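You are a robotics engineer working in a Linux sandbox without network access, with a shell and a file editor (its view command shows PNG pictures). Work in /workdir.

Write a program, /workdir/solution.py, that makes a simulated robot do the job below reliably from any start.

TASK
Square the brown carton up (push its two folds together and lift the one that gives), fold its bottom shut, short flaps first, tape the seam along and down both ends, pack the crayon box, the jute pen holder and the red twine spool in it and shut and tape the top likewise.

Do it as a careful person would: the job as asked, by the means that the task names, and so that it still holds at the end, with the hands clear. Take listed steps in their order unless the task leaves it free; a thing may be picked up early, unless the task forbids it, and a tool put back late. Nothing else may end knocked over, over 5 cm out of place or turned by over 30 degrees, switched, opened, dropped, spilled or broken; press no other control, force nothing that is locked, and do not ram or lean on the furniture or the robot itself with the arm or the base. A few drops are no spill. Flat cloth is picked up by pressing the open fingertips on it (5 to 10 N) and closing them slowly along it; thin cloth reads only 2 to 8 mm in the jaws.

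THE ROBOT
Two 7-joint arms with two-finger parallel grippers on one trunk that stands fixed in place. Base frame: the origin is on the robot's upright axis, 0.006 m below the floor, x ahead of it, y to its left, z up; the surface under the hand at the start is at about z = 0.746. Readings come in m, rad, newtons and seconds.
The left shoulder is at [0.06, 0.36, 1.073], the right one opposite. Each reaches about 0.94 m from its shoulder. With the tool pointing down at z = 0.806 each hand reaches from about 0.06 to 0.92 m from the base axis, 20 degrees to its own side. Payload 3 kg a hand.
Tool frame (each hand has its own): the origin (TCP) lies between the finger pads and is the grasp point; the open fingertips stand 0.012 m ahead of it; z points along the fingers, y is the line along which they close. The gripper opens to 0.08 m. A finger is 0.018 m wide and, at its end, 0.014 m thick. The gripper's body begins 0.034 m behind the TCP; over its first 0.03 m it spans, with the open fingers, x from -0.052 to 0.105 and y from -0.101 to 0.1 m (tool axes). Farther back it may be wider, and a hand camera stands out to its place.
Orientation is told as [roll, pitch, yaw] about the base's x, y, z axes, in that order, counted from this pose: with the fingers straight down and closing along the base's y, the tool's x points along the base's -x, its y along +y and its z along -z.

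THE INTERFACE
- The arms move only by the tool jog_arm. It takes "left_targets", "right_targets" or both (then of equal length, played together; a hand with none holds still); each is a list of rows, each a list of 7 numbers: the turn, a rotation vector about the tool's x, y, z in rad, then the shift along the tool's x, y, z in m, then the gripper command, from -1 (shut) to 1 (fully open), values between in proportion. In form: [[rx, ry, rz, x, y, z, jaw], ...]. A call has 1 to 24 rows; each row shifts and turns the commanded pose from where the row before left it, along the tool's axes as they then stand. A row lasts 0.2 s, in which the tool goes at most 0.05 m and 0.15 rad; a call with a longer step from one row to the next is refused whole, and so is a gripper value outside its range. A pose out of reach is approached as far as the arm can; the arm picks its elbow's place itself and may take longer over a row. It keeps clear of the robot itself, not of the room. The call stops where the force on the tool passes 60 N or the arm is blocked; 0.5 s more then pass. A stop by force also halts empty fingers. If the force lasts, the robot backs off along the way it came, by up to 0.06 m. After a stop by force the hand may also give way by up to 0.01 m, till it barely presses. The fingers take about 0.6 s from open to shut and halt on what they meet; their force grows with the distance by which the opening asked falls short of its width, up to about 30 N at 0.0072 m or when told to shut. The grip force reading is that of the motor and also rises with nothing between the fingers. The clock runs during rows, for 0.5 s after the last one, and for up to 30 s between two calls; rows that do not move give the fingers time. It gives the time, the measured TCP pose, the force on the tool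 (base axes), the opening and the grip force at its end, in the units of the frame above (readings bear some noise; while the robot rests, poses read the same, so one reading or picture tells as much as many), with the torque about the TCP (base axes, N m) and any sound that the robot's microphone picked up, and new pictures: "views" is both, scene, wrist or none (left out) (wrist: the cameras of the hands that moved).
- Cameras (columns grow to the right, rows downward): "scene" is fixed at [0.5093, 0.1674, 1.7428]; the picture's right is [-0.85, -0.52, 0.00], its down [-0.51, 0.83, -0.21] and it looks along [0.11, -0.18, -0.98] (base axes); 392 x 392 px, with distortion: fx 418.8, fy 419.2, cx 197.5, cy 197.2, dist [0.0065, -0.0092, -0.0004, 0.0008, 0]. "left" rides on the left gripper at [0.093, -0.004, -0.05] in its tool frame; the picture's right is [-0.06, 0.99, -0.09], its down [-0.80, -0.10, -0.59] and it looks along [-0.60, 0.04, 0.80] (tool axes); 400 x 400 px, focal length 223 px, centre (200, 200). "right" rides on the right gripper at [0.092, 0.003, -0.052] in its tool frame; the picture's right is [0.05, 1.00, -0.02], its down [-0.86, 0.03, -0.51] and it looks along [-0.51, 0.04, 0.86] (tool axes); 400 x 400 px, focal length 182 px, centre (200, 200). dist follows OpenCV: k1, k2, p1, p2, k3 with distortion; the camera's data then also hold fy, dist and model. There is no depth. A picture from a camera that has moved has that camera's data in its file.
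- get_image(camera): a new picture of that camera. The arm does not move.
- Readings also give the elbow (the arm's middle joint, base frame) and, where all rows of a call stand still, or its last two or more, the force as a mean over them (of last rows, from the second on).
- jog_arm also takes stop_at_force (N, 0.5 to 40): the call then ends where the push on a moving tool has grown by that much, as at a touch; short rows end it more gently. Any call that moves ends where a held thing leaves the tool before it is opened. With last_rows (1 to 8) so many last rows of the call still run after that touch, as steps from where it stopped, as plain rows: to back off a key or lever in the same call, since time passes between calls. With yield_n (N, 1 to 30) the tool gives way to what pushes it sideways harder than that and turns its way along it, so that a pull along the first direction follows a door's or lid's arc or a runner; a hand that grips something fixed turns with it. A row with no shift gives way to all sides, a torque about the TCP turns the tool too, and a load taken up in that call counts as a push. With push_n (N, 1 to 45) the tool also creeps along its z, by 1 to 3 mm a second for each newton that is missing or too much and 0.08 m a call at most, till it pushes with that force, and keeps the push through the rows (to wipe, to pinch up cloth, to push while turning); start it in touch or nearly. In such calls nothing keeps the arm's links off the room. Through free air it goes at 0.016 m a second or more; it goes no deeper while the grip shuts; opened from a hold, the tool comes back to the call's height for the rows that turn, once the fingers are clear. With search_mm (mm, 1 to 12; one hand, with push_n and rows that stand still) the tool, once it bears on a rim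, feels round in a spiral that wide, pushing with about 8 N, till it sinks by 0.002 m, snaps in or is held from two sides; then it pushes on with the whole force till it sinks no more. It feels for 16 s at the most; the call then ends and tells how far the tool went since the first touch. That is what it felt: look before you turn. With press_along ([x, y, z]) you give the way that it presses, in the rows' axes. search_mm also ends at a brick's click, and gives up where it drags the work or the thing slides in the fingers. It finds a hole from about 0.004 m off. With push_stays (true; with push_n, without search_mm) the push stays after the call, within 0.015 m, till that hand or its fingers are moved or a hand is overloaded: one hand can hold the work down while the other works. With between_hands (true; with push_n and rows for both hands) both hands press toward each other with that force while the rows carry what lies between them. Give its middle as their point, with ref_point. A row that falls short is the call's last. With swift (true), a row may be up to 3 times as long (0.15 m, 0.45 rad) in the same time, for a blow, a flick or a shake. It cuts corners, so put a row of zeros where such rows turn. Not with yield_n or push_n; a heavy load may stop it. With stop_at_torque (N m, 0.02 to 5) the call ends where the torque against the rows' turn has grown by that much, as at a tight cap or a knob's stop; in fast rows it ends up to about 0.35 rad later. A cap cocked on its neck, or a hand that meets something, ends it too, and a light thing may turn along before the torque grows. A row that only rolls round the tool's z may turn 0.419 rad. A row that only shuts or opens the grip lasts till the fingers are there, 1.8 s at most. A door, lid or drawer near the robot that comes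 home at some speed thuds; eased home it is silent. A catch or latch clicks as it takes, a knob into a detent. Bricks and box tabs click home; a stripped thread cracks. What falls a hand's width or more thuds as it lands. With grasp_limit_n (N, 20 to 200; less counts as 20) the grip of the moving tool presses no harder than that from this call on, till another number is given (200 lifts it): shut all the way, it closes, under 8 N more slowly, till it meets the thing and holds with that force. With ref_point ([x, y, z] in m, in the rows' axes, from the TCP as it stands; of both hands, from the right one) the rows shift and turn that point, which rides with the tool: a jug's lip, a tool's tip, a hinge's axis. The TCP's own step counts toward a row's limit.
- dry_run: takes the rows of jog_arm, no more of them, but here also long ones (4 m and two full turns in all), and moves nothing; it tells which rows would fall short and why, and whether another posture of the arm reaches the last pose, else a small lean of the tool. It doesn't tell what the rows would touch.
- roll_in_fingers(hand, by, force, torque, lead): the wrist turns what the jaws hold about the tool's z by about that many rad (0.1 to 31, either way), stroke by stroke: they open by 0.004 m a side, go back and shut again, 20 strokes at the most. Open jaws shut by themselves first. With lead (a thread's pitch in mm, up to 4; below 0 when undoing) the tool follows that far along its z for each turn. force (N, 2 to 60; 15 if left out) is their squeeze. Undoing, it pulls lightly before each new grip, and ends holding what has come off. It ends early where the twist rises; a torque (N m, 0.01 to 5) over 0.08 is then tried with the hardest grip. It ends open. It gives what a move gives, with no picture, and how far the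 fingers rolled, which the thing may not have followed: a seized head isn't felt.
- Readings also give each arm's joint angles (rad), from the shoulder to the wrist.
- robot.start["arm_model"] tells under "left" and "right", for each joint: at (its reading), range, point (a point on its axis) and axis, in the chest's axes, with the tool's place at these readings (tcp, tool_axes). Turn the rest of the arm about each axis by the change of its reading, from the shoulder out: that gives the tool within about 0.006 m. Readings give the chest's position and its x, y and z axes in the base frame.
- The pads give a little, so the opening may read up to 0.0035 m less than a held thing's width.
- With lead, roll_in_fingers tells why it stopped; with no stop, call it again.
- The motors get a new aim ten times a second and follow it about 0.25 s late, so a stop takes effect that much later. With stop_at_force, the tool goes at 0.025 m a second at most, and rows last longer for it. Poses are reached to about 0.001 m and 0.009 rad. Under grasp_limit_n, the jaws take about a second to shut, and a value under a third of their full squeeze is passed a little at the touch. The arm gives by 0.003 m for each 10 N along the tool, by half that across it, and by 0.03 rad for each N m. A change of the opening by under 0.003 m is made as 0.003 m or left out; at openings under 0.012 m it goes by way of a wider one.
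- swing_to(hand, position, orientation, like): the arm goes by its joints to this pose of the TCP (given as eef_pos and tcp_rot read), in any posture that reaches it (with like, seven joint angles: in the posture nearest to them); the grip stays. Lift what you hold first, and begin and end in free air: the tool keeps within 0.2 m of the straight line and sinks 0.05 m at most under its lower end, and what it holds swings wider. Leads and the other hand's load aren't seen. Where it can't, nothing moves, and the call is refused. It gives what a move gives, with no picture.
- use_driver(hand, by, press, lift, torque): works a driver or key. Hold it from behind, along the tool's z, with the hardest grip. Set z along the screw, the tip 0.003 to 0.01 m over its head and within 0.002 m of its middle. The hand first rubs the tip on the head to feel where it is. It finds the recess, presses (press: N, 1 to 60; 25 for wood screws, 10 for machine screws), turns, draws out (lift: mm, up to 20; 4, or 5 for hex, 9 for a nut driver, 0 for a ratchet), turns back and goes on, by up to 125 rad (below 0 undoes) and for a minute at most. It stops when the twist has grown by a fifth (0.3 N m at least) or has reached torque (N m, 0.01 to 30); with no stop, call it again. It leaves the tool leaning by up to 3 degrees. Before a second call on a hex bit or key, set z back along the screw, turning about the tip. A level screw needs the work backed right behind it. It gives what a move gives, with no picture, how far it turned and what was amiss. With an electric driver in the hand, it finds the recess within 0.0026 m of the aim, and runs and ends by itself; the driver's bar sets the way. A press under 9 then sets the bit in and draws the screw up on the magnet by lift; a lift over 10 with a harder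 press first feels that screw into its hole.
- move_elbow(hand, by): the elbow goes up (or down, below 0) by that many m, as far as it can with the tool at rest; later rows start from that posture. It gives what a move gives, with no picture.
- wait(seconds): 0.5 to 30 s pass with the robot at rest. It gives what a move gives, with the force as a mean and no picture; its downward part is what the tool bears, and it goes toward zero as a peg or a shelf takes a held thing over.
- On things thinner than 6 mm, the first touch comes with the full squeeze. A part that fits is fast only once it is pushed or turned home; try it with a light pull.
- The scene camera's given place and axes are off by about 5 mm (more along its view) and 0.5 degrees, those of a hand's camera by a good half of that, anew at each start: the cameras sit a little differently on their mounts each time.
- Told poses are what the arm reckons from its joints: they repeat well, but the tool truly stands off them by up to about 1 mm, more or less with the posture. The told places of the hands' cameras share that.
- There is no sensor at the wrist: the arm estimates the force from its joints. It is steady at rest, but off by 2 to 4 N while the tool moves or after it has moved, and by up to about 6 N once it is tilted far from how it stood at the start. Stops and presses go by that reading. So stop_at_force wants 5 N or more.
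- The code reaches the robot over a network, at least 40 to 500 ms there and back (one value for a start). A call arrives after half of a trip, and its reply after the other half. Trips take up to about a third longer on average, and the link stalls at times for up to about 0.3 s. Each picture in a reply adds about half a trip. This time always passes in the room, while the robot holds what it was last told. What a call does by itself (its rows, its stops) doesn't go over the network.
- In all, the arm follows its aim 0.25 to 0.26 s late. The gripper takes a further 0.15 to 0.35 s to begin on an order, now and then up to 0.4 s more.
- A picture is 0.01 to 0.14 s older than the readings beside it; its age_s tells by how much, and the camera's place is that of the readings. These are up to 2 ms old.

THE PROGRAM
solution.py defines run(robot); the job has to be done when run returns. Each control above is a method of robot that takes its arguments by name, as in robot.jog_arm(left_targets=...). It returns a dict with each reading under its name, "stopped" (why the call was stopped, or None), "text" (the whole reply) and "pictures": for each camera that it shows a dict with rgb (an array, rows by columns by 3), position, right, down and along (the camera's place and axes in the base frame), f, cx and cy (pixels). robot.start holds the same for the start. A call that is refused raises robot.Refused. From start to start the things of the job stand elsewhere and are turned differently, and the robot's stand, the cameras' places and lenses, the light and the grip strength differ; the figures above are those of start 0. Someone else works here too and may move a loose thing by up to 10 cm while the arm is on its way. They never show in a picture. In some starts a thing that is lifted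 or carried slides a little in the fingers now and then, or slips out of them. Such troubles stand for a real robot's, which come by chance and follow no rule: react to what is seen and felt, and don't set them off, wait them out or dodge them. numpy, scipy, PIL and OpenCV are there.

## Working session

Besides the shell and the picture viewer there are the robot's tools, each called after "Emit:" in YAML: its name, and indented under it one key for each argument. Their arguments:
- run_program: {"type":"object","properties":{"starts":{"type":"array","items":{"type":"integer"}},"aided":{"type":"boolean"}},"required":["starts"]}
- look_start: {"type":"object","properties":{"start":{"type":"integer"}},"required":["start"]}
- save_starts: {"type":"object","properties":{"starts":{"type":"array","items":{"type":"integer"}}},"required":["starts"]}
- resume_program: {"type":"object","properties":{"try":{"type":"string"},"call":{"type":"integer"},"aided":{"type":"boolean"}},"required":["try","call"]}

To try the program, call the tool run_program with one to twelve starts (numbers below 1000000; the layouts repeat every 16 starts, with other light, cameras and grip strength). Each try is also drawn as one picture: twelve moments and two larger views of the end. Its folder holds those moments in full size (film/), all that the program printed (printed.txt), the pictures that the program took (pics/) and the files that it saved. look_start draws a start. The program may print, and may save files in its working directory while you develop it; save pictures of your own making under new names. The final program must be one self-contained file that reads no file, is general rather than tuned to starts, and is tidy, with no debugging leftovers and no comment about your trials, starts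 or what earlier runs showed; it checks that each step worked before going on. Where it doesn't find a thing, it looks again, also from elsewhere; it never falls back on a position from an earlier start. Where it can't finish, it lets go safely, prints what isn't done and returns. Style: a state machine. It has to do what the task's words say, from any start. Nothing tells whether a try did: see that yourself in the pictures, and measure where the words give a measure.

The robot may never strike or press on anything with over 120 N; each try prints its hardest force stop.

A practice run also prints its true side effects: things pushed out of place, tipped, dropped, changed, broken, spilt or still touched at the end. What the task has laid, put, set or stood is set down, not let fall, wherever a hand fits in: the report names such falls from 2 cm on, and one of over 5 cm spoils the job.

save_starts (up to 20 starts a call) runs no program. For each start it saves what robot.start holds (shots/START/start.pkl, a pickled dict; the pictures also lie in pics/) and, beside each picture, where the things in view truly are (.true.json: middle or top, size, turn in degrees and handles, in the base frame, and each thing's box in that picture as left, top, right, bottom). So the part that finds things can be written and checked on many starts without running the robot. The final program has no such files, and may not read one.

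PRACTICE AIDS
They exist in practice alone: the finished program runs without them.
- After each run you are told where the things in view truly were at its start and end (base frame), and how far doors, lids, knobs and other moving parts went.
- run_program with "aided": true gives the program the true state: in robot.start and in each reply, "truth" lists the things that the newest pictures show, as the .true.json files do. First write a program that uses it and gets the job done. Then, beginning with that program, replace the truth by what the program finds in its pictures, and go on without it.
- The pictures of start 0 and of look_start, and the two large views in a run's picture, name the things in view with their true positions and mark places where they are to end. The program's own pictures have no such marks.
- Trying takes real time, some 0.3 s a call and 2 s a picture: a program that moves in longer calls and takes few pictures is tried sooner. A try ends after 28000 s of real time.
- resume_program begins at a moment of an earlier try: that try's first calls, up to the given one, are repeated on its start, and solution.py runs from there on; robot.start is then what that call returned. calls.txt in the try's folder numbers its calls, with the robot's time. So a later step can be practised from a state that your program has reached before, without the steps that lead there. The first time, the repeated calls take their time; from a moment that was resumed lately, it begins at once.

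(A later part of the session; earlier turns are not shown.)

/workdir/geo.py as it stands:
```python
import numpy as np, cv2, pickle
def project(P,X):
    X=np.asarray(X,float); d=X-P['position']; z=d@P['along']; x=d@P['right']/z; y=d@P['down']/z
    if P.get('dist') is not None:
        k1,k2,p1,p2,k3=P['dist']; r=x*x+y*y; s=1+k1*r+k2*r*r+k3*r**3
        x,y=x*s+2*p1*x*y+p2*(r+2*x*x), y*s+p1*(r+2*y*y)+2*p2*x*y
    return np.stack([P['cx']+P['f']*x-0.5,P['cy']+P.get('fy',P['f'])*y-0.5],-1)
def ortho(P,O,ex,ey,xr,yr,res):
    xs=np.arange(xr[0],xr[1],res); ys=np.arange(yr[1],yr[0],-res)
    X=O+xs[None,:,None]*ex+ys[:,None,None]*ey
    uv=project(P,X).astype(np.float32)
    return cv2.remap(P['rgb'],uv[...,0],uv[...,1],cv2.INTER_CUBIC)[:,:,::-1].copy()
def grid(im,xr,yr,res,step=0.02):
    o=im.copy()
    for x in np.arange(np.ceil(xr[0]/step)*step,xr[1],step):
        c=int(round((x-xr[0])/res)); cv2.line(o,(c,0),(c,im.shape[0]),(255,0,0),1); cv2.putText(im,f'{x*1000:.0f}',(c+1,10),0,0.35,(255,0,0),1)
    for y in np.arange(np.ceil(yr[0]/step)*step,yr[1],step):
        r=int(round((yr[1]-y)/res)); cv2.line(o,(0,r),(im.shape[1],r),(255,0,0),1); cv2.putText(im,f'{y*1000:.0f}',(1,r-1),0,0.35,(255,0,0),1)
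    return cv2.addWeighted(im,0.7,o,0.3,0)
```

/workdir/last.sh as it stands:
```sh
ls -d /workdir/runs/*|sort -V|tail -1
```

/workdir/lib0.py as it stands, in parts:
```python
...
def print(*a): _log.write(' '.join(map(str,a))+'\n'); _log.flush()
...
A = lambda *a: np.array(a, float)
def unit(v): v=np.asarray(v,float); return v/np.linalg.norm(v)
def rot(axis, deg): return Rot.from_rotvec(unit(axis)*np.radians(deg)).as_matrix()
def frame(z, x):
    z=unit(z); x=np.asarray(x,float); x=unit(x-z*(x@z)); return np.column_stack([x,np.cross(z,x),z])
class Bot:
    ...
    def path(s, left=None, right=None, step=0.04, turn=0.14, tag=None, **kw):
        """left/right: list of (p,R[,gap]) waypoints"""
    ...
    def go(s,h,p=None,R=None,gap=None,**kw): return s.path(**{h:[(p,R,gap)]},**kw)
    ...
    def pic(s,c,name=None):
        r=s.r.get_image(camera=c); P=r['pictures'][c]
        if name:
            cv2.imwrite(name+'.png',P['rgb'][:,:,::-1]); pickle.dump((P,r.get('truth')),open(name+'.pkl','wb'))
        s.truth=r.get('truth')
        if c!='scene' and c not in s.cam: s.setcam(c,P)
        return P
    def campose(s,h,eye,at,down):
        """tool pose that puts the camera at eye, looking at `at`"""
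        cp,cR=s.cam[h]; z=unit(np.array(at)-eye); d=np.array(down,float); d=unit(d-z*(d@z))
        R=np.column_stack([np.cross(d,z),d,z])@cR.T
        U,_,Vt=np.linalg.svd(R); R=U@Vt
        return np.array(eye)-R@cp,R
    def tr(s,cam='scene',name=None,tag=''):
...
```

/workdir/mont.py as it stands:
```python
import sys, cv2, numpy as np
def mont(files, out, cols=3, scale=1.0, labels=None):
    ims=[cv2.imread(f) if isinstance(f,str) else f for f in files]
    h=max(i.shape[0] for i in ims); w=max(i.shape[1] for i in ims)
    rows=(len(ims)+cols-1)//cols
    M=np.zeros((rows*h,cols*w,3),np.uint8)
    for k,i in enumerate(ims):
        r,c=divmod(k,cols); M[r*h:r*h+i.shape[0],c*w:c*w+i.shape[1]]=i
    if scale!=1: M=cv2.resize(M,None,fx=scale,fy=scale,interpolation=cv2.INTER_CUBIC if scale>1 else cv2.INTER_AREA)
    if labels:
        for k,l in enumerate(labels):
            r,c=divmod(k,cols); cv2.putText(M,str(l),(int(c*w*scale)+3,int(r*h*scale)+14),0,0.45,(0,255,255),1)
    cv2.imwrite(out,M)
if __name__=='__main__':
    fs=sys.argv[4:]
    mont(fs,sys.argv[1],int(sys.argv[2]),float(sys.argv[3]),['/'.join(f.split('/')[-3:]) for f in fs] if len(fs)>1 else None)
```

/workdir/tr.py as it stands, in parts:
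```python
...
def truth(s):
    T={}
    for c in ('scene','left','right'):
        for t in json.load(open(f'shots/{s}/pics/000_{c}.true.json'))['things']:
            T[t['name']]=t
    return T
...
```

```bash
cd /workdir; R=$(./last.sh); cat $R/log.txt; tail -1 $R/calls.txt; cat > montr.py <<'E'
import sys,cv2
from mont import mont
fs=sys.argv[4:]
mont([cv2.imread(f)[::-1,::-1].copy() for f in fs],sys.argv[1],int(sys.argv[2]),float(sys.argv[3]),[f.split('/')[-1] for f in fs])
E
python3 montr.py v/a.png 3 1 $R/p?.png
```

```text
[cam] t=19  | l [ 0.5787 -0.2893  0.872 ] e=[0.5 0.2 0.2] r=0.3 F=[1.1, 0.4, 0.9] gap=0.0801 
[above] t=21  | r [ 0.5965 -0.3595  0.9561] e=[-0.7  0.5  0.1] r=0.3 F=[-0.2, -2.0, -6.5] gap=0.022 
[0.61 0.0 15] t=22  | r [ 0.5962 -0.3596  0.9463] e=[-1.   0.4  0.3] r=0.3 F=[0.3, -1.4, -5.0] gap=0.022 
   T [0.25, 0.06, 0.1]
[0.61 -0.003 15] t=23  | r [ 0.5963 -0.3597  0.9437] e=[-0.9  0.3  0.7] r=0.3 F=[0.6, -0.8, -2.7] gap=0.022 
   T [0.26, 0.01, 0.16]
[0.61 -0.006 15] t=24  | r [ 0.5964 -0.3596  0.9437] e=[-0.8  0.4  3.7] r=0.3 F=[-0.1, -1.1, 5.0] gap=0.022 
   T [0.34, 0.03, 0.16]
[0.59 -0.006 15] t=25  | r [ 0.5774 -0.3585  0.9434] e=[0.2 1.5 3.4] r=0.7 F=[3.4, -1.1, 3.2] gap=0.022 
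   T [0.52, -0.36, 0.09]
[0.56 -0.006 15] t=27  | r [ 0.5474 -0.3587  0.9437] e=[0.2 1.3 3.7] r=0.6 F=[1.8, -0.5, 0.4] gap=0.022 
   T [0.71, -0.21, 0.01]
[0.53 -0.006 15] t=29  | r [ 0.5168 -0.3588  0.9435] e=[-0.4  1.2  3.5] r=0.4 F=[3.6, -1.0, 0.6] gap=0.022 
   T [0.55, -0.2, 0.28]
[0.52 0.02 15] t=32  | r [ 0.5064 -0.3591  0.9668] e=[-0.8  0.9  0.8] r=0.3 F=[-1.0, 0.3, -7.4] gap=0.022 
   T [0.46, -0.03, -0.3]
[0.5 0.03 15] t=33  | r [ 0.4866 -0.3592  0.9763] e=[-0.6  0.8  0.3] r=0.4 F=[1.7, -1.1, -9.0] gap=0.022 
   T [0.69, -0.02, 0.04]
[0.5 0.03 -10] t=37  | r [ 0.5664 -0.3595  0.9636] e=[-1.   0.5 -0.4] r=0.3 F=[0.6, -1.0, -6.8] gap=0.022 
   T [0.29, -0.12, 0.0]
[0.49 0.03 -40] t=42  | r [ 0.635  -0.3595  0.907 ] e=[-0.9  0.5  0.2] r=0.2 F=[-0.6, -0.2, -6.4] gap=0.022 
   T [0.28, -0.14, -0.07]
[0.48 0.03 -70] t=46  | r [ 0.667  -0.355   0.8434] e=[ 1.8  5.  25.3] r=2.1 F=[-13.1, 3.1, 55.2] gap=0.0248 
   T [-1.53, -0.12, -0.43]
[0.46 0.04 -70] t=48  | r [ 0.6519 -0.3584  0.8441] e=[ 6.7  1.6 16. ] r=2.6 F=[15.3, -1.6, 28.7] gap=0.0252 
   T [-0.35, -1.16, 0.45]
34 47.8 s get_image
```

View /workdir/v/a.png

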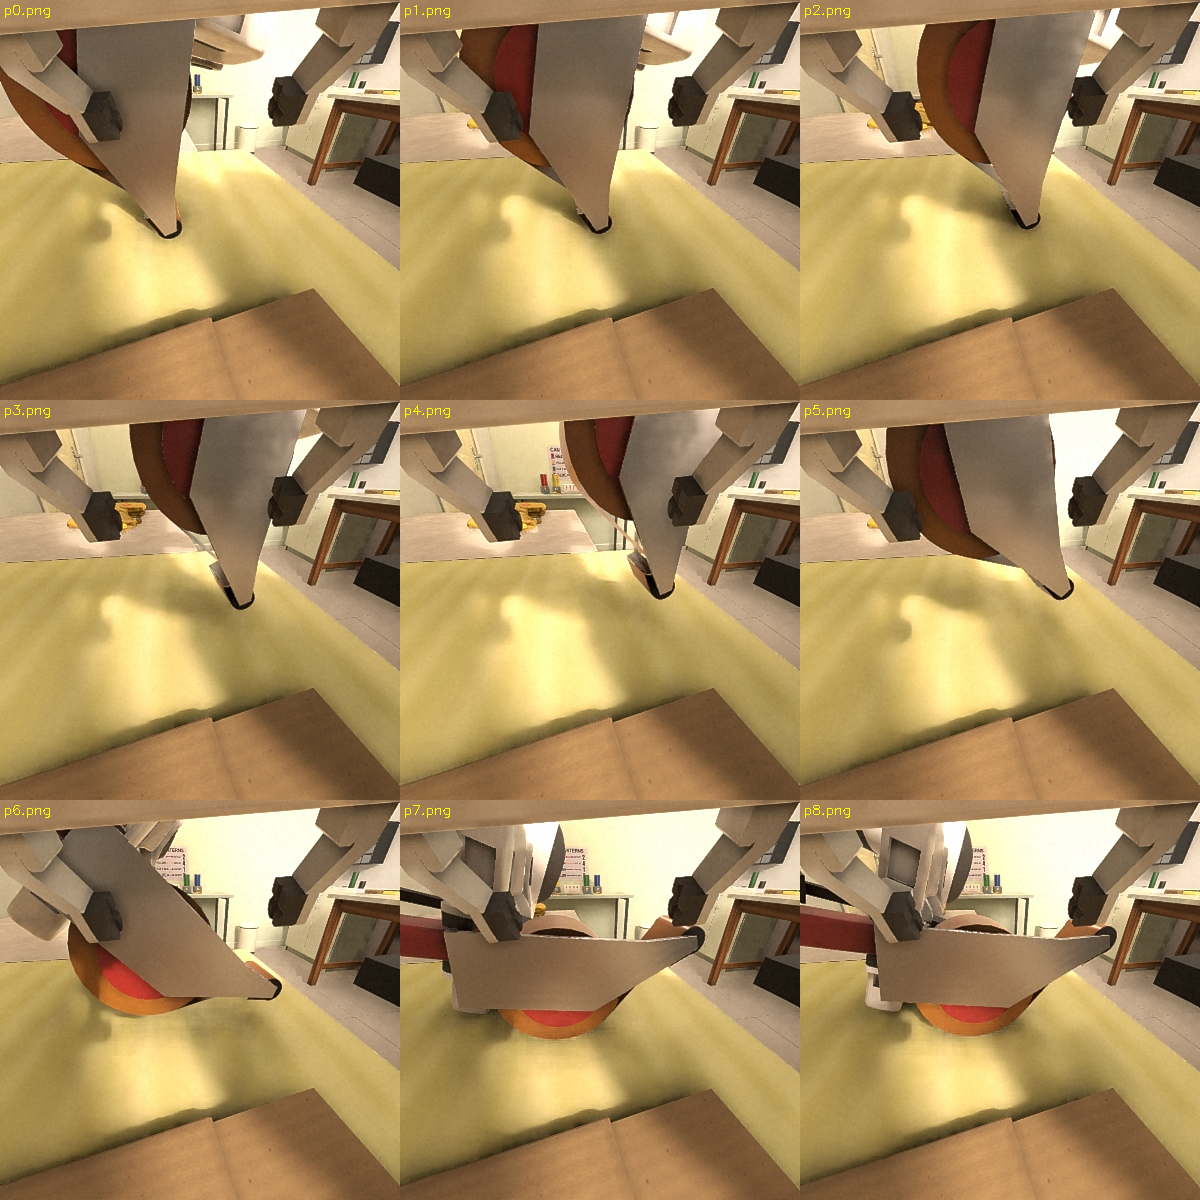

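```bash
cd /workdir && cat > e1.py <<'E'
def run(robot):
    b=Bot(robot); b.names=('brown carton',); b.verbose=0
    zt=0.7595
    b.pic('left')
    p,R=b.campose('left',A(0.66,0.04,0.90),A(0.62,-0.16,0.77),Z)
    b.go('left',p,R,tag='cam')
    RT=frame(A(0,1,0),Z); roller=A(-0.184,-0.036,0)
    def W(x,h,lean): # lean>0: handle forward (-x)
        R=rot((0,1,0),-lean)@RT; return (A(x,-0.16,zt+0.010+h)-R@roller,R)
    b.path(right=[W(0.70,0.1,15),W(0.70,0.01,15)],tag='above')
    k=0
    for x,h,l in ((0.70,0.0,15),(0.70,-0.002,15),(0.70,-0.004,15),(0.68,-0.004,15),(0.65,-0.004,15),(0.62,-0.004,15),(0.61,0.02,15),(0.58,0.03,15),(0.58,0.03,-10),(0.57,0.03,-40),(0.55,0.04,-50),(0.52,0.04,-50)):
        b.path(right=[W(x,h,l)],step=0.006,turn=0.05,tag=f'{x} {h} {l}'); print('   T',b.last['right_wrist_torque'])
        if x<0.69: b.tr('left',f'p{k}'); k+=1
E
cat lib0.py e1.py > solution.py
```

```text
(no output)
```

Emit:
resume_program:
  try: "008_start1"
  call: 10
  aided: true

```text
start 1: the program ran to its end; ended at 47 s after 24 calls; force stops 0; side effects: tape gun is still touched; picture: runs/010_start1/film.png
truly, at the start (base frame, m): brown carton middle [0.614, 0.016, 0.749], turned -86.0 degrees; crayon box middle [0.757, 0.284, 0.76], turned -97.0 degrees; brown carton inside top [0.567, 0.013, 0.825], turned -86.0 degrees; jute pen holder middle [0.503, 0.285, 0.783], turned 88.0 degrees; red twine spool middle [0.667, 0.366, 0.768], turned -141.0 degrees; brown carton back bottom flap middle [0.534, -0.14, 0.758], turned to 0.0 degrees (shut 90.0, open 0.0); brown carton front bottom flap middle [0.523, 0.01, 0.749], turned to 0.0 degrees (shut 90.0, open 0.0); brown carton left bottom flap middle [0.524, 0.045, 0.755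], turned to 0.0 degrees (shut 90.0, open 0.0); brown carton right bottom flap middle [0.54, -0.174, 0.751], turned to -0.0 degrees (shut 90.0, open 0.0); brown carton back wall middle [0.625, -0.133, 0.758], turned to 178.0 degrees (shut 90.0, open 0.0); brown carton left wall middle [0.611, 0.051, 0.755], turned to 2.0 degrees (shut 90.0, open 0.0); brown carton right wall middle [0.627, -0.168, 0.751], turned to 2.0 degrees (shut 90.0, open 0.0); brown carton back top flap middle [0.716, -0.127, 0.758], turned to 0.0 degrees (shut 90.0, open 0.0); brown carton front top flap middle [0.705, 0.023, 0.749], turned to 0.0 degrees (shut 90.0, open 0.0); brown carton left top flap middle [0.699, 0.058, 0.755], turned to 0.0 degrees (shut 90.0, open 0.0); brown carton right top flap middle [0.714, -0.162, 0.751], turned to -0.0 degrees (shut 90.0, open 0.0)
truly, at the end (base frame, m): crayon box middle [0.757, 0.284, 0.76], turned -97.0 degrees; red twine spool middle [0.667, 0.366, 0.768], turned -141.0 degrees; red tape gun middle [0.662, -0.16, 0.862], turned -180.0 degrees; brown carton back top flap middle [0.716, -0.127, 0.758], turned to 0.4 degrees (shut 90.0, open 0.0); brown carton back wall middle [0.625, -0.133, 0.758], turned to 178.0 degrees (shut 90.0, open 0.0); brown carton right wall middle [0.627, -0.168, 0.751], turned to 2.0 degrees (shut 90.0, open 0.0); brown carton front top flap middle [0.705, 0.023, 0.749], turned to 0.0 degrees (shut 90.0, open 0.0); brown carton left wall middle [0.611, 0.051, 0.755], turned to 2.0 degrees (shut 90.0, open 0.0); brown carton left top flap middle [0.699, 0.058, 0.755], turned to 0.0 degrees (shut 90.0, open 0.0); brown carton back bottom flap middle [0.533, -0.14, 0.758], turned to 0.0 degrees (shut 90.0, open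 0.0); brown carton front bottom flap middle [0.523, 0.01, 0.749], turned to 0.0 degrees (shut 90.0, open 0.0); brown carton right bottom flap middle [0.54, -0.174, 0.751], turned to 0.0 degrees (shut 90.0, open 0.0); brown carton left bottom flap middle [0.524, 0.045, 0.755], turned to 0.0 degrees (shut 90.0, open 0.0); carton leaflet middle [0.928, -0.021, 0.88], turned -90.0 degrees
truly, parts that move: brown carton back bottom flap turns from 90 (shut) to 0 (open) degrees: 0 at the start, 0 to 0 on the way, 0 at the end; brown carton front bottom flap turns from 90 (shut) to 0 (open) degrees: 0 at the start, 0 to 0 on the way, 0 at the end; brown carton left bottom flap turns from 90 (shut) to 0 (open) degrees: 0 at the start, 0 to 0 on the way, 0 at the end; brown carton right bottom flap turns from 90 (shut) to 0 (open) degrees: -0 at the start, -0 to -0 on the way, 0 at the end; brown carton back wall turns from 90 (shut) to 0 (open) degrees: 178 at the start, 178 to 178 on the way, 178 at the end; brown carton left wall turns from 90 (shut) to 0 (open) degrees: 2 at the start, 2 to 2 on the way, 2 at the end; brown carton right wall turns from 90 (shut) to 0 (open) degrees: 2 at the start, 2 to 2 on the way, 2 at the end; brown carton back top flap turns from 90 (shut) to 0 (open) degrees: 0 at the start, 0 to 0.4 on the way, 0.4 at the end
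```

```bash
cd /workdir; R=$(./last.sh); cat $R/log.txt| sed 's/[BFLR][BTW]=[-0-9.]* //g'; tail -1 $R/calls.txt; python3 montr.py v/a.png 3 1 $R/p?.png
```

```text
[cam] t=20  | l [ 0.6417 -0.0604  0.8909] e=[ 0.2 -0.4 -0.4] r=0.5 F=[1.3, -0.6, 0.4] gap=0.0801 
[above] t=22  | r [ 0.6868 -0.1599  0.9673] e=[-0.4  0.1  0.8] r=0.3 F=[-0.2, -0.6, -7.2] gap=0.022 
[0.7 0.0 15] t=23  | r [ 0.6868 -0.1601  0.9567] e=[-0.4 -0.1  0.2] r=0.2 F=[0.1, -2.9, -5.1] gap=0.022 
   T [0.19, 0.03, 0.06]
[0.7 -0.002 15] t=24  | r [ 0.6867 -0.16    0.9552] e=[-0.5  0.   0.7] r=0.2 F=[0.7, -0.5, -5.3] gap=0.022 
   T [0.28, -0.05, 0.09]
[0.7 -0.004 15] t=25  | r [ 0.6869 -0.1599  0.9543] e=[-0.3  0.1  1.8] r=0.2 F=[-0.1, -1.2, -0.6] gap=0.022 
   T [0.27, -0.11, 0.04]
[0.68 -0.004 15] t=27  | r [ 0.6672 -0.1599  0.9543] e=[0.  0.1 1.8] r=0.3 F=[1.5, -0.6, 0.1] gap=0.022 
   T [0.54, -0.2, -0.05]
TRUTH p0 LW=2.0
[0.65 -0.004 15] t=29  | r [ 0.6374 -0.1595  0.9542] e=[0.2 0.5 1.7] r=0.3 F=[1.8, -3.2, 2.2] gap=0.022 
   T [0.23, -0.32, -0.05]
TRUTH p1 LW=2.0
[0.62 -0.004 15] t=31  | r [ 0.6062 -0.1592  0.9548] e=[-1.   0.8  2.3] r=0.1 F=[2.1, -0.6, -3.4] gap=0.022 
   T [0.65, -0.16, 0.09]
TRUTH p2 LW=2.0
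[0.61 0.02 15] t=33  | r [ 0.5967 -0.1592  0.9773] e=[-0.5  0.8  0.8] r=0.2 F=[0.6, -0.5, -7.8] gap=0.022 
   T [0.47, -0.02, -0.19]
TRUTH p3 LW=2.0
[0.58 0.03 15] t=35  | r [ 0.5669 -0.1596  0.9881] e=[-0.3  0.4  1.6] r=0.2 F=[1.4, -1.7, -7.4] gap=0.022 
   T [0.56, 0.05, -0.06]
TRUTH p4 LW=2.0
[0.58 0.03 -10] t=39  | r [ 0.6469 -0.1593  0.9754] e=[-0.5  0.7  0.9] r=0.4 F=[-1.1, -0.6, -7.1] gap=0.022 
   T [0.41, -0.15, -0.14]
TRUTH p5 LW=2.0
[0.57 0.03 -40] t=43  | r [ 0.7146 -0.1597  0.918 ] e=[-1.3  0.3  0.7] r=0.4 F=[-0.7, -1.0, -6.4] gap=0.022 
   T [0.39, -0.38, -0.04]
TRUTH p6 LW=2.0
[0.55 0.04 -50] t=45  | r [ 0.7131 -0.1591  0.9008] e=[-1.   0.9  0.6] r=0.1 F=[0.4, -0.3, -5.6] gap=0.022 
   T [0.2, -0.2, 0.08]
TRUTH p7 LW=2.0
[0.52 0.04 -50] t=47  | r [ 0.683  -0.1596  0.9013] e=[-1.1  0.4  1.1] r=0.2 F=[2.0, -0.8, -7.3] gap=0.022 
   T [0.58, -0.37, 0.24]
TRUTH p8 LW=2.0
34 47.2 s get_image
```

View /workdir/v/a.png

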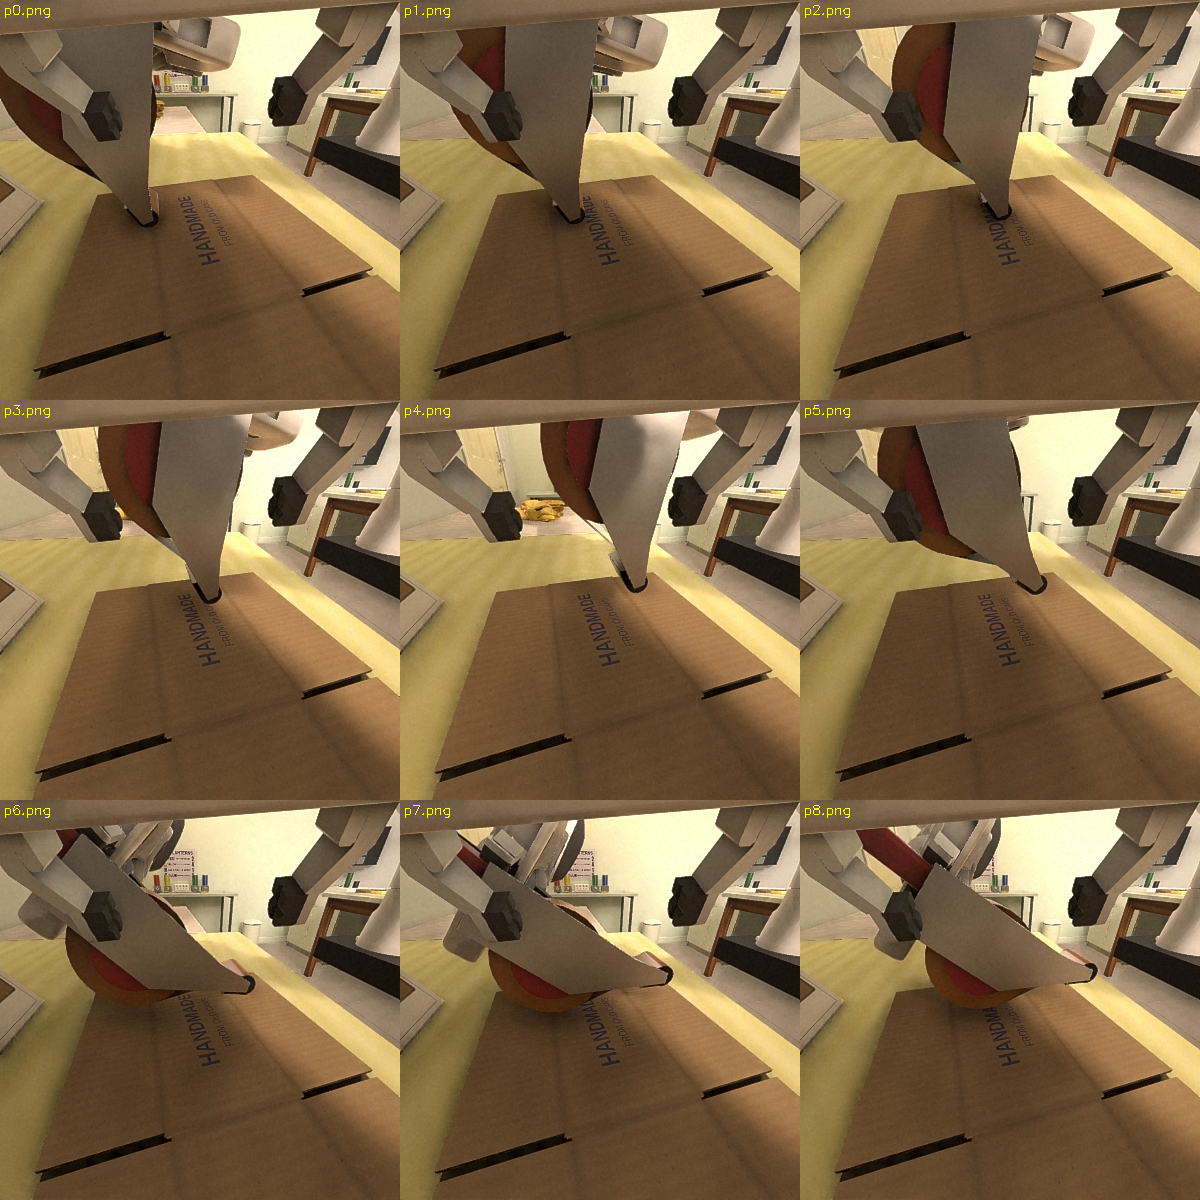

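```bash
cd /workdir
python3 - <<'E'
from geo import *; from mont import mont; from tr import truth
ims=[]
for s in range(16):
    d=pickle.load(open(f'shots/{s}/start.pkl','rb')); T=truth(s); zt=T['crayon box']['foot_top_z'][0]
    xr=(-0.7,0.9); yr=(0.0,1.2); res=0.004
    O=np.array([0,0,zt]); ex=np.array([0,-1.,0]); ey=np.array([1.,0,0])
    out=None
    for c in ('scene','left','right'):
        P=dict(d['pictures'][c]); P['rgb']=np.maximum(P['rgb'],1)
        if c!='scene': P['rgb'][262:]=0
        im=ortho(P,O,ex,ey,xr,yr,res)
        xs=np.arange(xr[0],xr[1],res); ys=np.arange(yr[1],yr[0],-res); X=O+xs[None,:,None]*ex+ys[:,None,None]*ey
        im[(X-P['position'])@P['along']<0.05]=0
        if out is None: out=im
        else:
            m=cv2.erode((im.sum(2)>0).astype(np.uint8),np.ones((3,3)))>0
            if c=='right': m&=(X[...,1]<P['position'][1]+0.2)
            out[m]=im[m]
    ims.append(grid(out,xr,yr,res,0.2))
mont(ims,'v/a.png',4,1,['' for s in range(16)])
E
```

```text
(no output)
```

View /workdir/v/a.png

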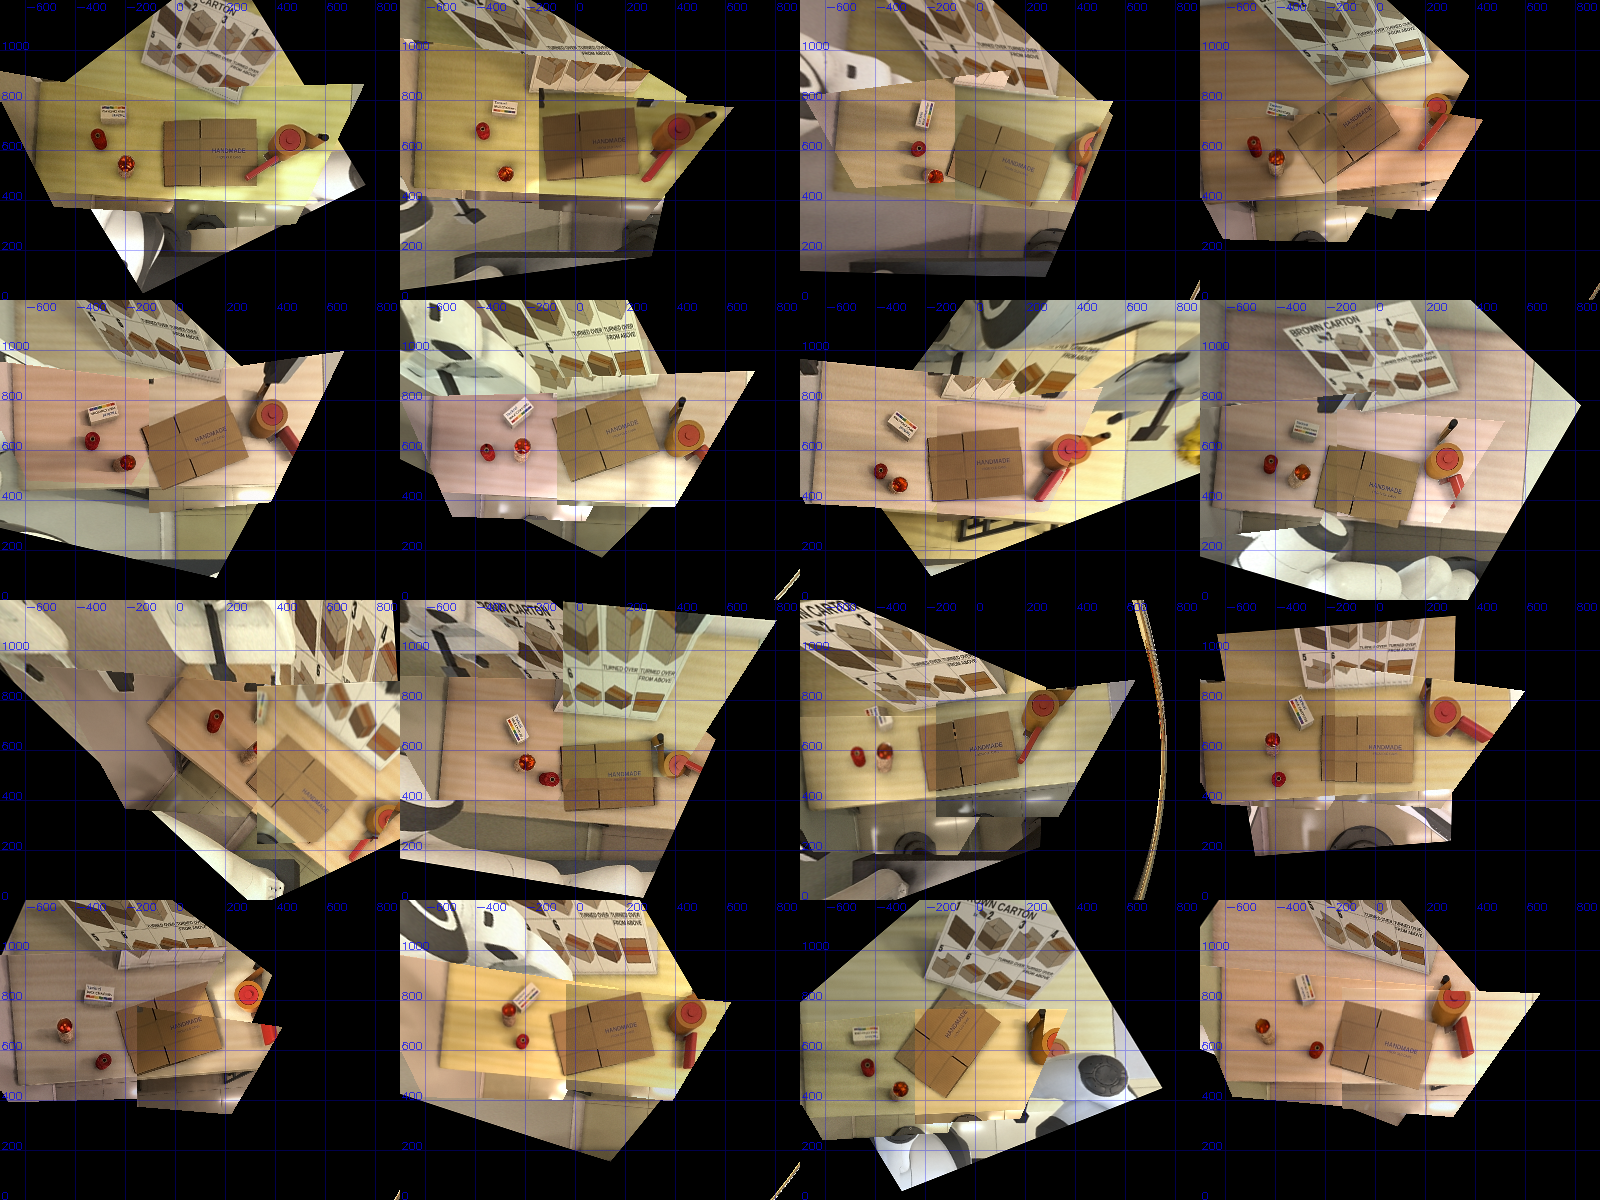

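```bash
cd /workdir
cat > e1.py <<'E'
def run(robot):
    b=Bot(robot)
    zt=0.747; C=A(0.614,0.016,zt); a=np.radians(-86); u=A(np.cos(a),np.sin(a),0); v=np.cross(Z,u)
    P=lambda U,V,H: C+u*U+v*V+Z*H
    def tilt2(side,deg): # camera outward
        t=np.radians(deg); return frame(-Z*np.cos(t)-side*u*np.sin(t), side*u*np.cos(t)-Z*np.sin(t))
    edge=A(-0.009,0,0.012)
    def W(side,deg,U,H):
        R=tilt2(side,deg); return (P(U,0,H)-R@edge,R,0)
    def both(ang,d,tl,extra=0):
        t=np.radians(ang); U=0.11+0.15*np.cos(t)+0.0035*np.sin(t); H=0.001+0.15*(np.sin(t)-0.035)
        sh=0.8*0.15*(1-np.cos(t))
        e=unit([U+0.11,H]); k=np.radians(tl); hl=0.001+0.018*np.sin(k)
        blk=A(0.043*np.cos(k)-0.055*np.sin(k), hl+0.043*np.sin(k)+0.055*np.cos(k))
        ul=min(-0.0035*np.sin(t), (blk[1]-0.0035)/np.tan(t)-0.0035/np.sin(t)-blk[0])
        return W(-1,tl,-0.11+ul+d+sh,hl), W(1,-np.clip((ang-60)*0.5,0,30),U-e[0]*d+sh,H-e[1]*d*0.6)
    b.path(left=[W(-1,0,-0.13,0.2),W(-1,0,-0.118,0.02),W(-1,0,-0.118,0.001)],right=[W(1,0,0.275,0.2),W(1,0,0.268,0.02),W(1,0,0.268,0.001)],tag='above')
    for seq in ([(2,0.018,0),(5,0.018,0),(10,0.012,0),(15,0.008,0),(20,0.006,0),(30,0.005,0),(40,0.004,0)],[(50,.003,0)],[(60,.003,5)],[(70,.003,10)],[(80,.003,15)],[(90,.003,20)],[(100,.003,22)],[(110,.003,22)],[(105,.0,22)],[(100,.0,22)],[(90,.0,22)],[(80,.0,22)],[(70,-0.01,22)]):
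        L=[both(*q) for q in seq]
        b.path(left=[l[0] for l in L],right=[l[1] for l in L],step=0.005,tag=f'a{seq[-1][0]}');b.tr(None)
        if seq[-1][0]==110: b.pic('scene','s0')
    for k in range(2):
        b.last=robot.wait(seconds=5); b.tr(None)
    b.pic('scene','s1')
E
cat lib0.py e1.py > solution.py
```

```text
(no output)
```

Emit:
run_program:
  starts: [1]
  aided: true

```text
start 1: the program ran to its end; ended at 39 s after 19 calls; force stops 0; side effects: carton right is still touched; picture: runs/011_start1/film.png
truly, at the start (base frame, m): brown carton middle [0.614, 0.016, 0.749], turned -86.0 degrees; crayon box middle [0.757, 0.284, 0.76], turned -97.0 degrees; brown carton inside top [0.567, 0.013, 0.825], turned -86.0 degrees; jute pen holder middle [0.503, 0.285, 0.783], turned 88.0 degrees; red twine spool middle [0.667, 0.366, 0.768], turned -141.0 degrees; brown carton back bottom flap middle [0.534, -0.14, 0.758], turned to 0.0 degrees (shut 90.0, open 0.0); brown carton front bottom flap middle [0.523, 0.01, 0.749], turned to 0.0 degrees (shut 90.0, open 0.0); brown carton left bottom flap middle [0.524, 0.045, 0.755], turned to 0.0 degrees (shut 90.0, open 0.0); brown carton right bottom flap middle [0.54, -0.174, 0.751], turned to -0.0 degrees (shut 90.0, open 0.0); brown carton back wall middle [0.625, -0.133, 0.758], turned to 178.0 degrees (shut 90.0, open 0.0); brown carton left wall middle [0.611, 0.051, 0.755], turned to 2.0 degrees (shut 90.0, open 0.0); brown carton right wall middle [0.627, -0.168, 0.751], turned to 2.0 degrees (shut 90.0, open 0.0); brown carton back top flap middle [0.716, -0.127, 0.758], turned to 0.0 degrees (shut 90.0, open 0.0); brown carton front top flap middle [0.705,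 0.023, 0.749], turned to 0.0 degrees (shut 90.0, open 0.0); brown carton left top flap middle [0.699, 0.058, 0.755], turned to 0.0 degrees (shut 90.0, open 0.0); brown carton right top flap middle [0.714, -0.162, 0.751], turned to -0.0 degrees (shut 90.0, open 0.0)
truly, at the end (base frame, m): brown carton middle [0.622, -0.12, 0.749], turned -86.0 degrees; crayon box middle [0.757, 0.284, 0.76], turned -97.0 degrees; jute pen holder middle [0.503, 0.285, 0.783], turned 88.0 degrees; red twine spool middle [0.667, 0.366, 0.768], turned -141.0 degrees; brown carton right wall middle [0.631, -0.232, 0.826], turned to 89.4 degrees (shut 90.0, open 0.0); brown carton left wall middle [0.614, -0.009, 0.826], turned to 89.4 degrees (shut 90.0, open 0.0); brown carton right top flap middle [0.718, -0.226, 0.825], turned to -0.0 degrees (shut 90.0, open 0.0); brown carton right bottom flap middle [0.543, -0.239, 0.825], turned to -0.0 degrees (shut 90.0, open 0.0); brown carton back wall middle [0.622, -0.121, 0.902], turned to 90.6 degrees (shut 90.0, open 0.0); brown carton left top flap middle [0.701, -0.003, 0.826], turned to 0.0 degrees (shut 90.0, open 0.0); brown carton left bottom flap middle [0.527, -0.015, 0.826], turned to 0.0 degrees (shut 90.0, open 0.0); brown carton back top flap middle [0.714, -0.115, 0.902], turned to 0.0 degrees (shut 90.0, open 0.0); brown carton back bottom flap middle [0.531, -0.128, 0.902], turned to 0.0 degrees (shut 90.0, open 0.0); red tape gun middle [0.602, -0.341, 0.776], turned -38.0 degrees; brown carton front top flap middle [0.713, -0.113, 0.749], turned to 0.1 degrees (shut 90.0, open 0.0); brown carton front bottom flap middle [0.531, -0.127, 0.749], turned to 0.1 degrees (shut 90.0, open 0.0)
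truly, parts that move: brown carton back bottom flap turns from 90 (shut) to 0 (open) degrees: 0 at the start, 0 to 0 on the way, 0 at the end; brown carton front bottom flap turns from 90 (shut) to 0 (open) degrees: 0 at the start, 0 to 0.1 on the way, 0.1 at the end; brown carton left bottom flap turns from 90 (shut) to 0 (open) degrees: 0 at the start, 0 to 0 on the way, 0 at the end; brown carton right bottom flap turns from 90 (shut) to 0 (open) degrees: -0 at the start, -0 to -0 on the way, -0 at the end; brown carton back wall turns from 90 (shut) to 0 (open) degrees: 178 at the start, 66.6 to 178 on the way, 90.6 at the end; brown carton left wall turns from 90 (shut) to 0 (open) degrees: 2 at the start, 2 to 113.4 on the way, 89.4 at the end; brown carton right wall turns from 90 (shut) to 0 (open) degrees: 2 at the start, 2 to 113.4 on the way, 89.4 at the end; brown carton back top flap turns from 90 (shut) to 0 (open) degrees: 0 at the start, 0 to 0 on the way, 0 at the end
```

```bash
cd /workdir; R=$(./last.sh); cat $R/log.txt | sed 's/[BFLR][BT]=[-0-9.]* //g; s/gap=0.0//g'; tail -1 $R/calls.txt;  python3 mont.py v/a.png 2 1 $R/s?.png
```

```text
[above] t=4  | l [0.6048 0.1422 0.7596] e=[-0.3 -0.5 -0.4] r=0.3 F=[1.3, -0.9, 0.6]  | r [ 0.6332 -0.2604  0.7604] e=[-0.1 -0.1  0.4] r=0.2 F=[0.5, 0.6, 1.0]  
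[a40] t=11  | l [0.6076 0.1076 0.7592] e=[-0.2  2.6 -0.8] r=0.2 F=[-0.8, 5.5, 1.9]  | r [ 0.6332 -0.2464  0.852 ] e=[ 1.  -2.7  1.5] r=0.2 F=[0.6, -5.7, -1.2]  
TRUTH  BW=139.3 LW=40.7 RW=40.7 brown carton:[0.616, -0.013, 0.749] yaw -86.0 tilt 0
[a50] t=13  | l [0.6079 0.0944 0.7591] e=[-0.8  1.9 -0.9] r=0.1 F=[-0.4, 5.5, 1.2]  | r [ 0.6329 -0.2438  0.8697] e=[ 0.9 -2.3  0.6] r=0.2 F=[-0.9, -5.6, -1.9]  
TRUTH  BW=130.5 LW=49.5 RW=49.5 brown carton:[0.616, -0.026, 0.749] yaw -86.0 tilt 0
[a60] t=14  | l [0.61   0.0845 0.7615] e=[0.6 2.8 0.8] r=0.5 F=[-1.0, 7.1, 2.0]  | r [ 0.6326 -0.2397  0.8845] e=[ 0.9 -2.1  0.5] r=0.2 F=[-1.1, -6.3, 0.0]  
TRUTH  BW=123.8 LW=56.2 RW=56.2 brown carton:[0.618, -0.037, 0.751] yaw -86.0 tilt 1
[a70] t=16  | l [0.6112 0.0731 0.7634] e=[0.9 4.4 2. ] r=0.9 F=[0.4, 11.7, 5.4]  | r [ 0.6322 -0.2354  0.8967] e=[ 0.8 -3.2  1.1] r=0.3 F=[0.2, -7.4, 0.2]  
TRUTH  BW=116.9 LW=63.2 RW=63.2 brown carton:[0.619, -0.05, 0.751] yaw -86.0 tilt 1
[a80] t=17  | l [0.6121 0.0584 0.7642] e=[0.8 3.7 2.3] r=1.3 F=[-0.2, 11.0, 6.5]  | r [ 0.6313 -0.2301  0.9038] e=[ 0.4 -3.9  0.8] r=0.5 F=[0.5, -9.2, -0.7]  
TRUTH  BW=104.7 LW=75.3 RW=75.3 brown carton:[0.62, -0.073, 0.749] yaw -86.0 tilt 0
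[a90] t=18  | l [0.6131 0.0442 0.7629] e=[0.8 3.6 0.5] r=1.1 F=[0.6, 8.8, 2.3]  | r [ 0.6317 -0.2219  0.9086] e=[ 1.2 -1.9  2.9] r=0.4 F=[-2.1, -7.8, 3.6]  
TRUTH  BW=91.3 LW=88.7 RW=88.7 brown carton:[0.622, -0.099, 0.749] yaw -86.0 tilt 0
[a100] t=20  | l [0.613  0.0324 0.7616] e=[ 0.   2.  -0.9] r=0.4 F=[0.6, 5.4, -0.5]  | r [ 0.6314 -0.2145  0.9067] e=[ 1.3 -0.9  2.9] r=0.4 F=[-0.5, -5.2, 6.7]  
TRUTH  BW=77.6 LW=102.4 RW=102.4 brown carton:[0.624, -0.127, 0.75] yaw -86.0 tilt 0
[a110] t=21  | l [0.6127 0.0255 0.7615] e=[-0.8  1.8 -1. ] r=0.3 F=[-0.6, 4.4, -0.7]  | r [ 0.6306 -0.2077  0.9   ] e=[ 1.  -0.5  2.7] r=0.2 F=[-0.7, -4.2, 6.0]  
TRUTH  BW=66.6 LW=113.4 RW=113.4 brown carton:[0.625, -0.146, 0.752] yaw -86.0 tilt 2
[a105] t=22  | l [0.6125 0.0293 0.7623] e=[-0.5 -0.5 -0.2] r=0.2 F=[-0.8, 0.6, -0.5]  | r [ 0.63   -0.2133  0.9023] e=[ 0.  -0.5  0.1] r=0.1 F=[-0.2, 1.2, 0.3]  
TRUTH  BW=71.3 LW=108.7 RW=108.7 brown carton:[0.624, -0.142, 0.749] yaw -86.0 tilt 0
[a100] t=23  | l [0.6124 0.0332 0.7623] e=[-0.4 -0.2 -0.2] r=0.3 F=[-0.4, 0.9, -0.6]  | r [ 0.6304 -0.2159  0.9051] e=[0.2 0.1 0.3] r=0.3 F=[0.1, -2.6, -0.3]  
TRUTH  BW=75.4 LW=104.6 RW=104.6 brown carton:[0.624, -0.134, 0.749] yaw -86.0 tilt 0
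[a90] t=24  | l [0.6118 0.0411 0.7624] e=[-0.4 -0.4 -0.1] r=0.3 F=[-0.1, 0.4, 0.3]  | r [ 0.6308 -0.2222  0.9075] e=[0.1 0.3 0.8] r=0.4 F=[-0.3, 0.2, -0.6]  
TRUTH  BW=81.4 LW=98.6 RW=98.6 brown carton:[0.623, -0.125, 0.749] yaw -86.0 tilt 0
[a80] t=26  | l [0.6116 0.0501 0.7626] e=[-0.   0.3  0.1] r=0.3 F=[0.2, -0.2, -1.5]  | r [ 0.632  -0.2286  0.9043] e=[0.9 0.2 0.4] r=0.3 F=[-0.7, -0.6, 0.0]  
TRUTH  BW=84.4 LW=95.6 RW=95.6 brown carton:[0.623, -0.122, 0.749] yaw -86.0 tilt 0
[a70] t=27  | l [0.6098 0.0729 0.7618] e=[-0.2 -0.1 -0.7] r=0.2 F=[1.6, -0.6, 0.1]  | r [ 0.6326 -0.2432  0.8997] e=[0.4 0.6 0.6] r=0.4 F=[-1.0, 1.0, 0.1]  
TRUTH  BW=90.5 LW=89.5 RW=89.5 brown carton:[0.622, -0.12, 0.749] yaw -86.0 tilt 0
TRUTH  BW=90.6 LW=89.4 RW=89.4 brown carton:[0.622, -0.12, 0.749] yaw -86.0 tilt 0
TRUTH  BW=90.6 LW=89.4 RW=89.4 brown carton:[0.622, -0.12, 0.749] yaw -86.0 tilt 0
19 38.9 s get_image
```

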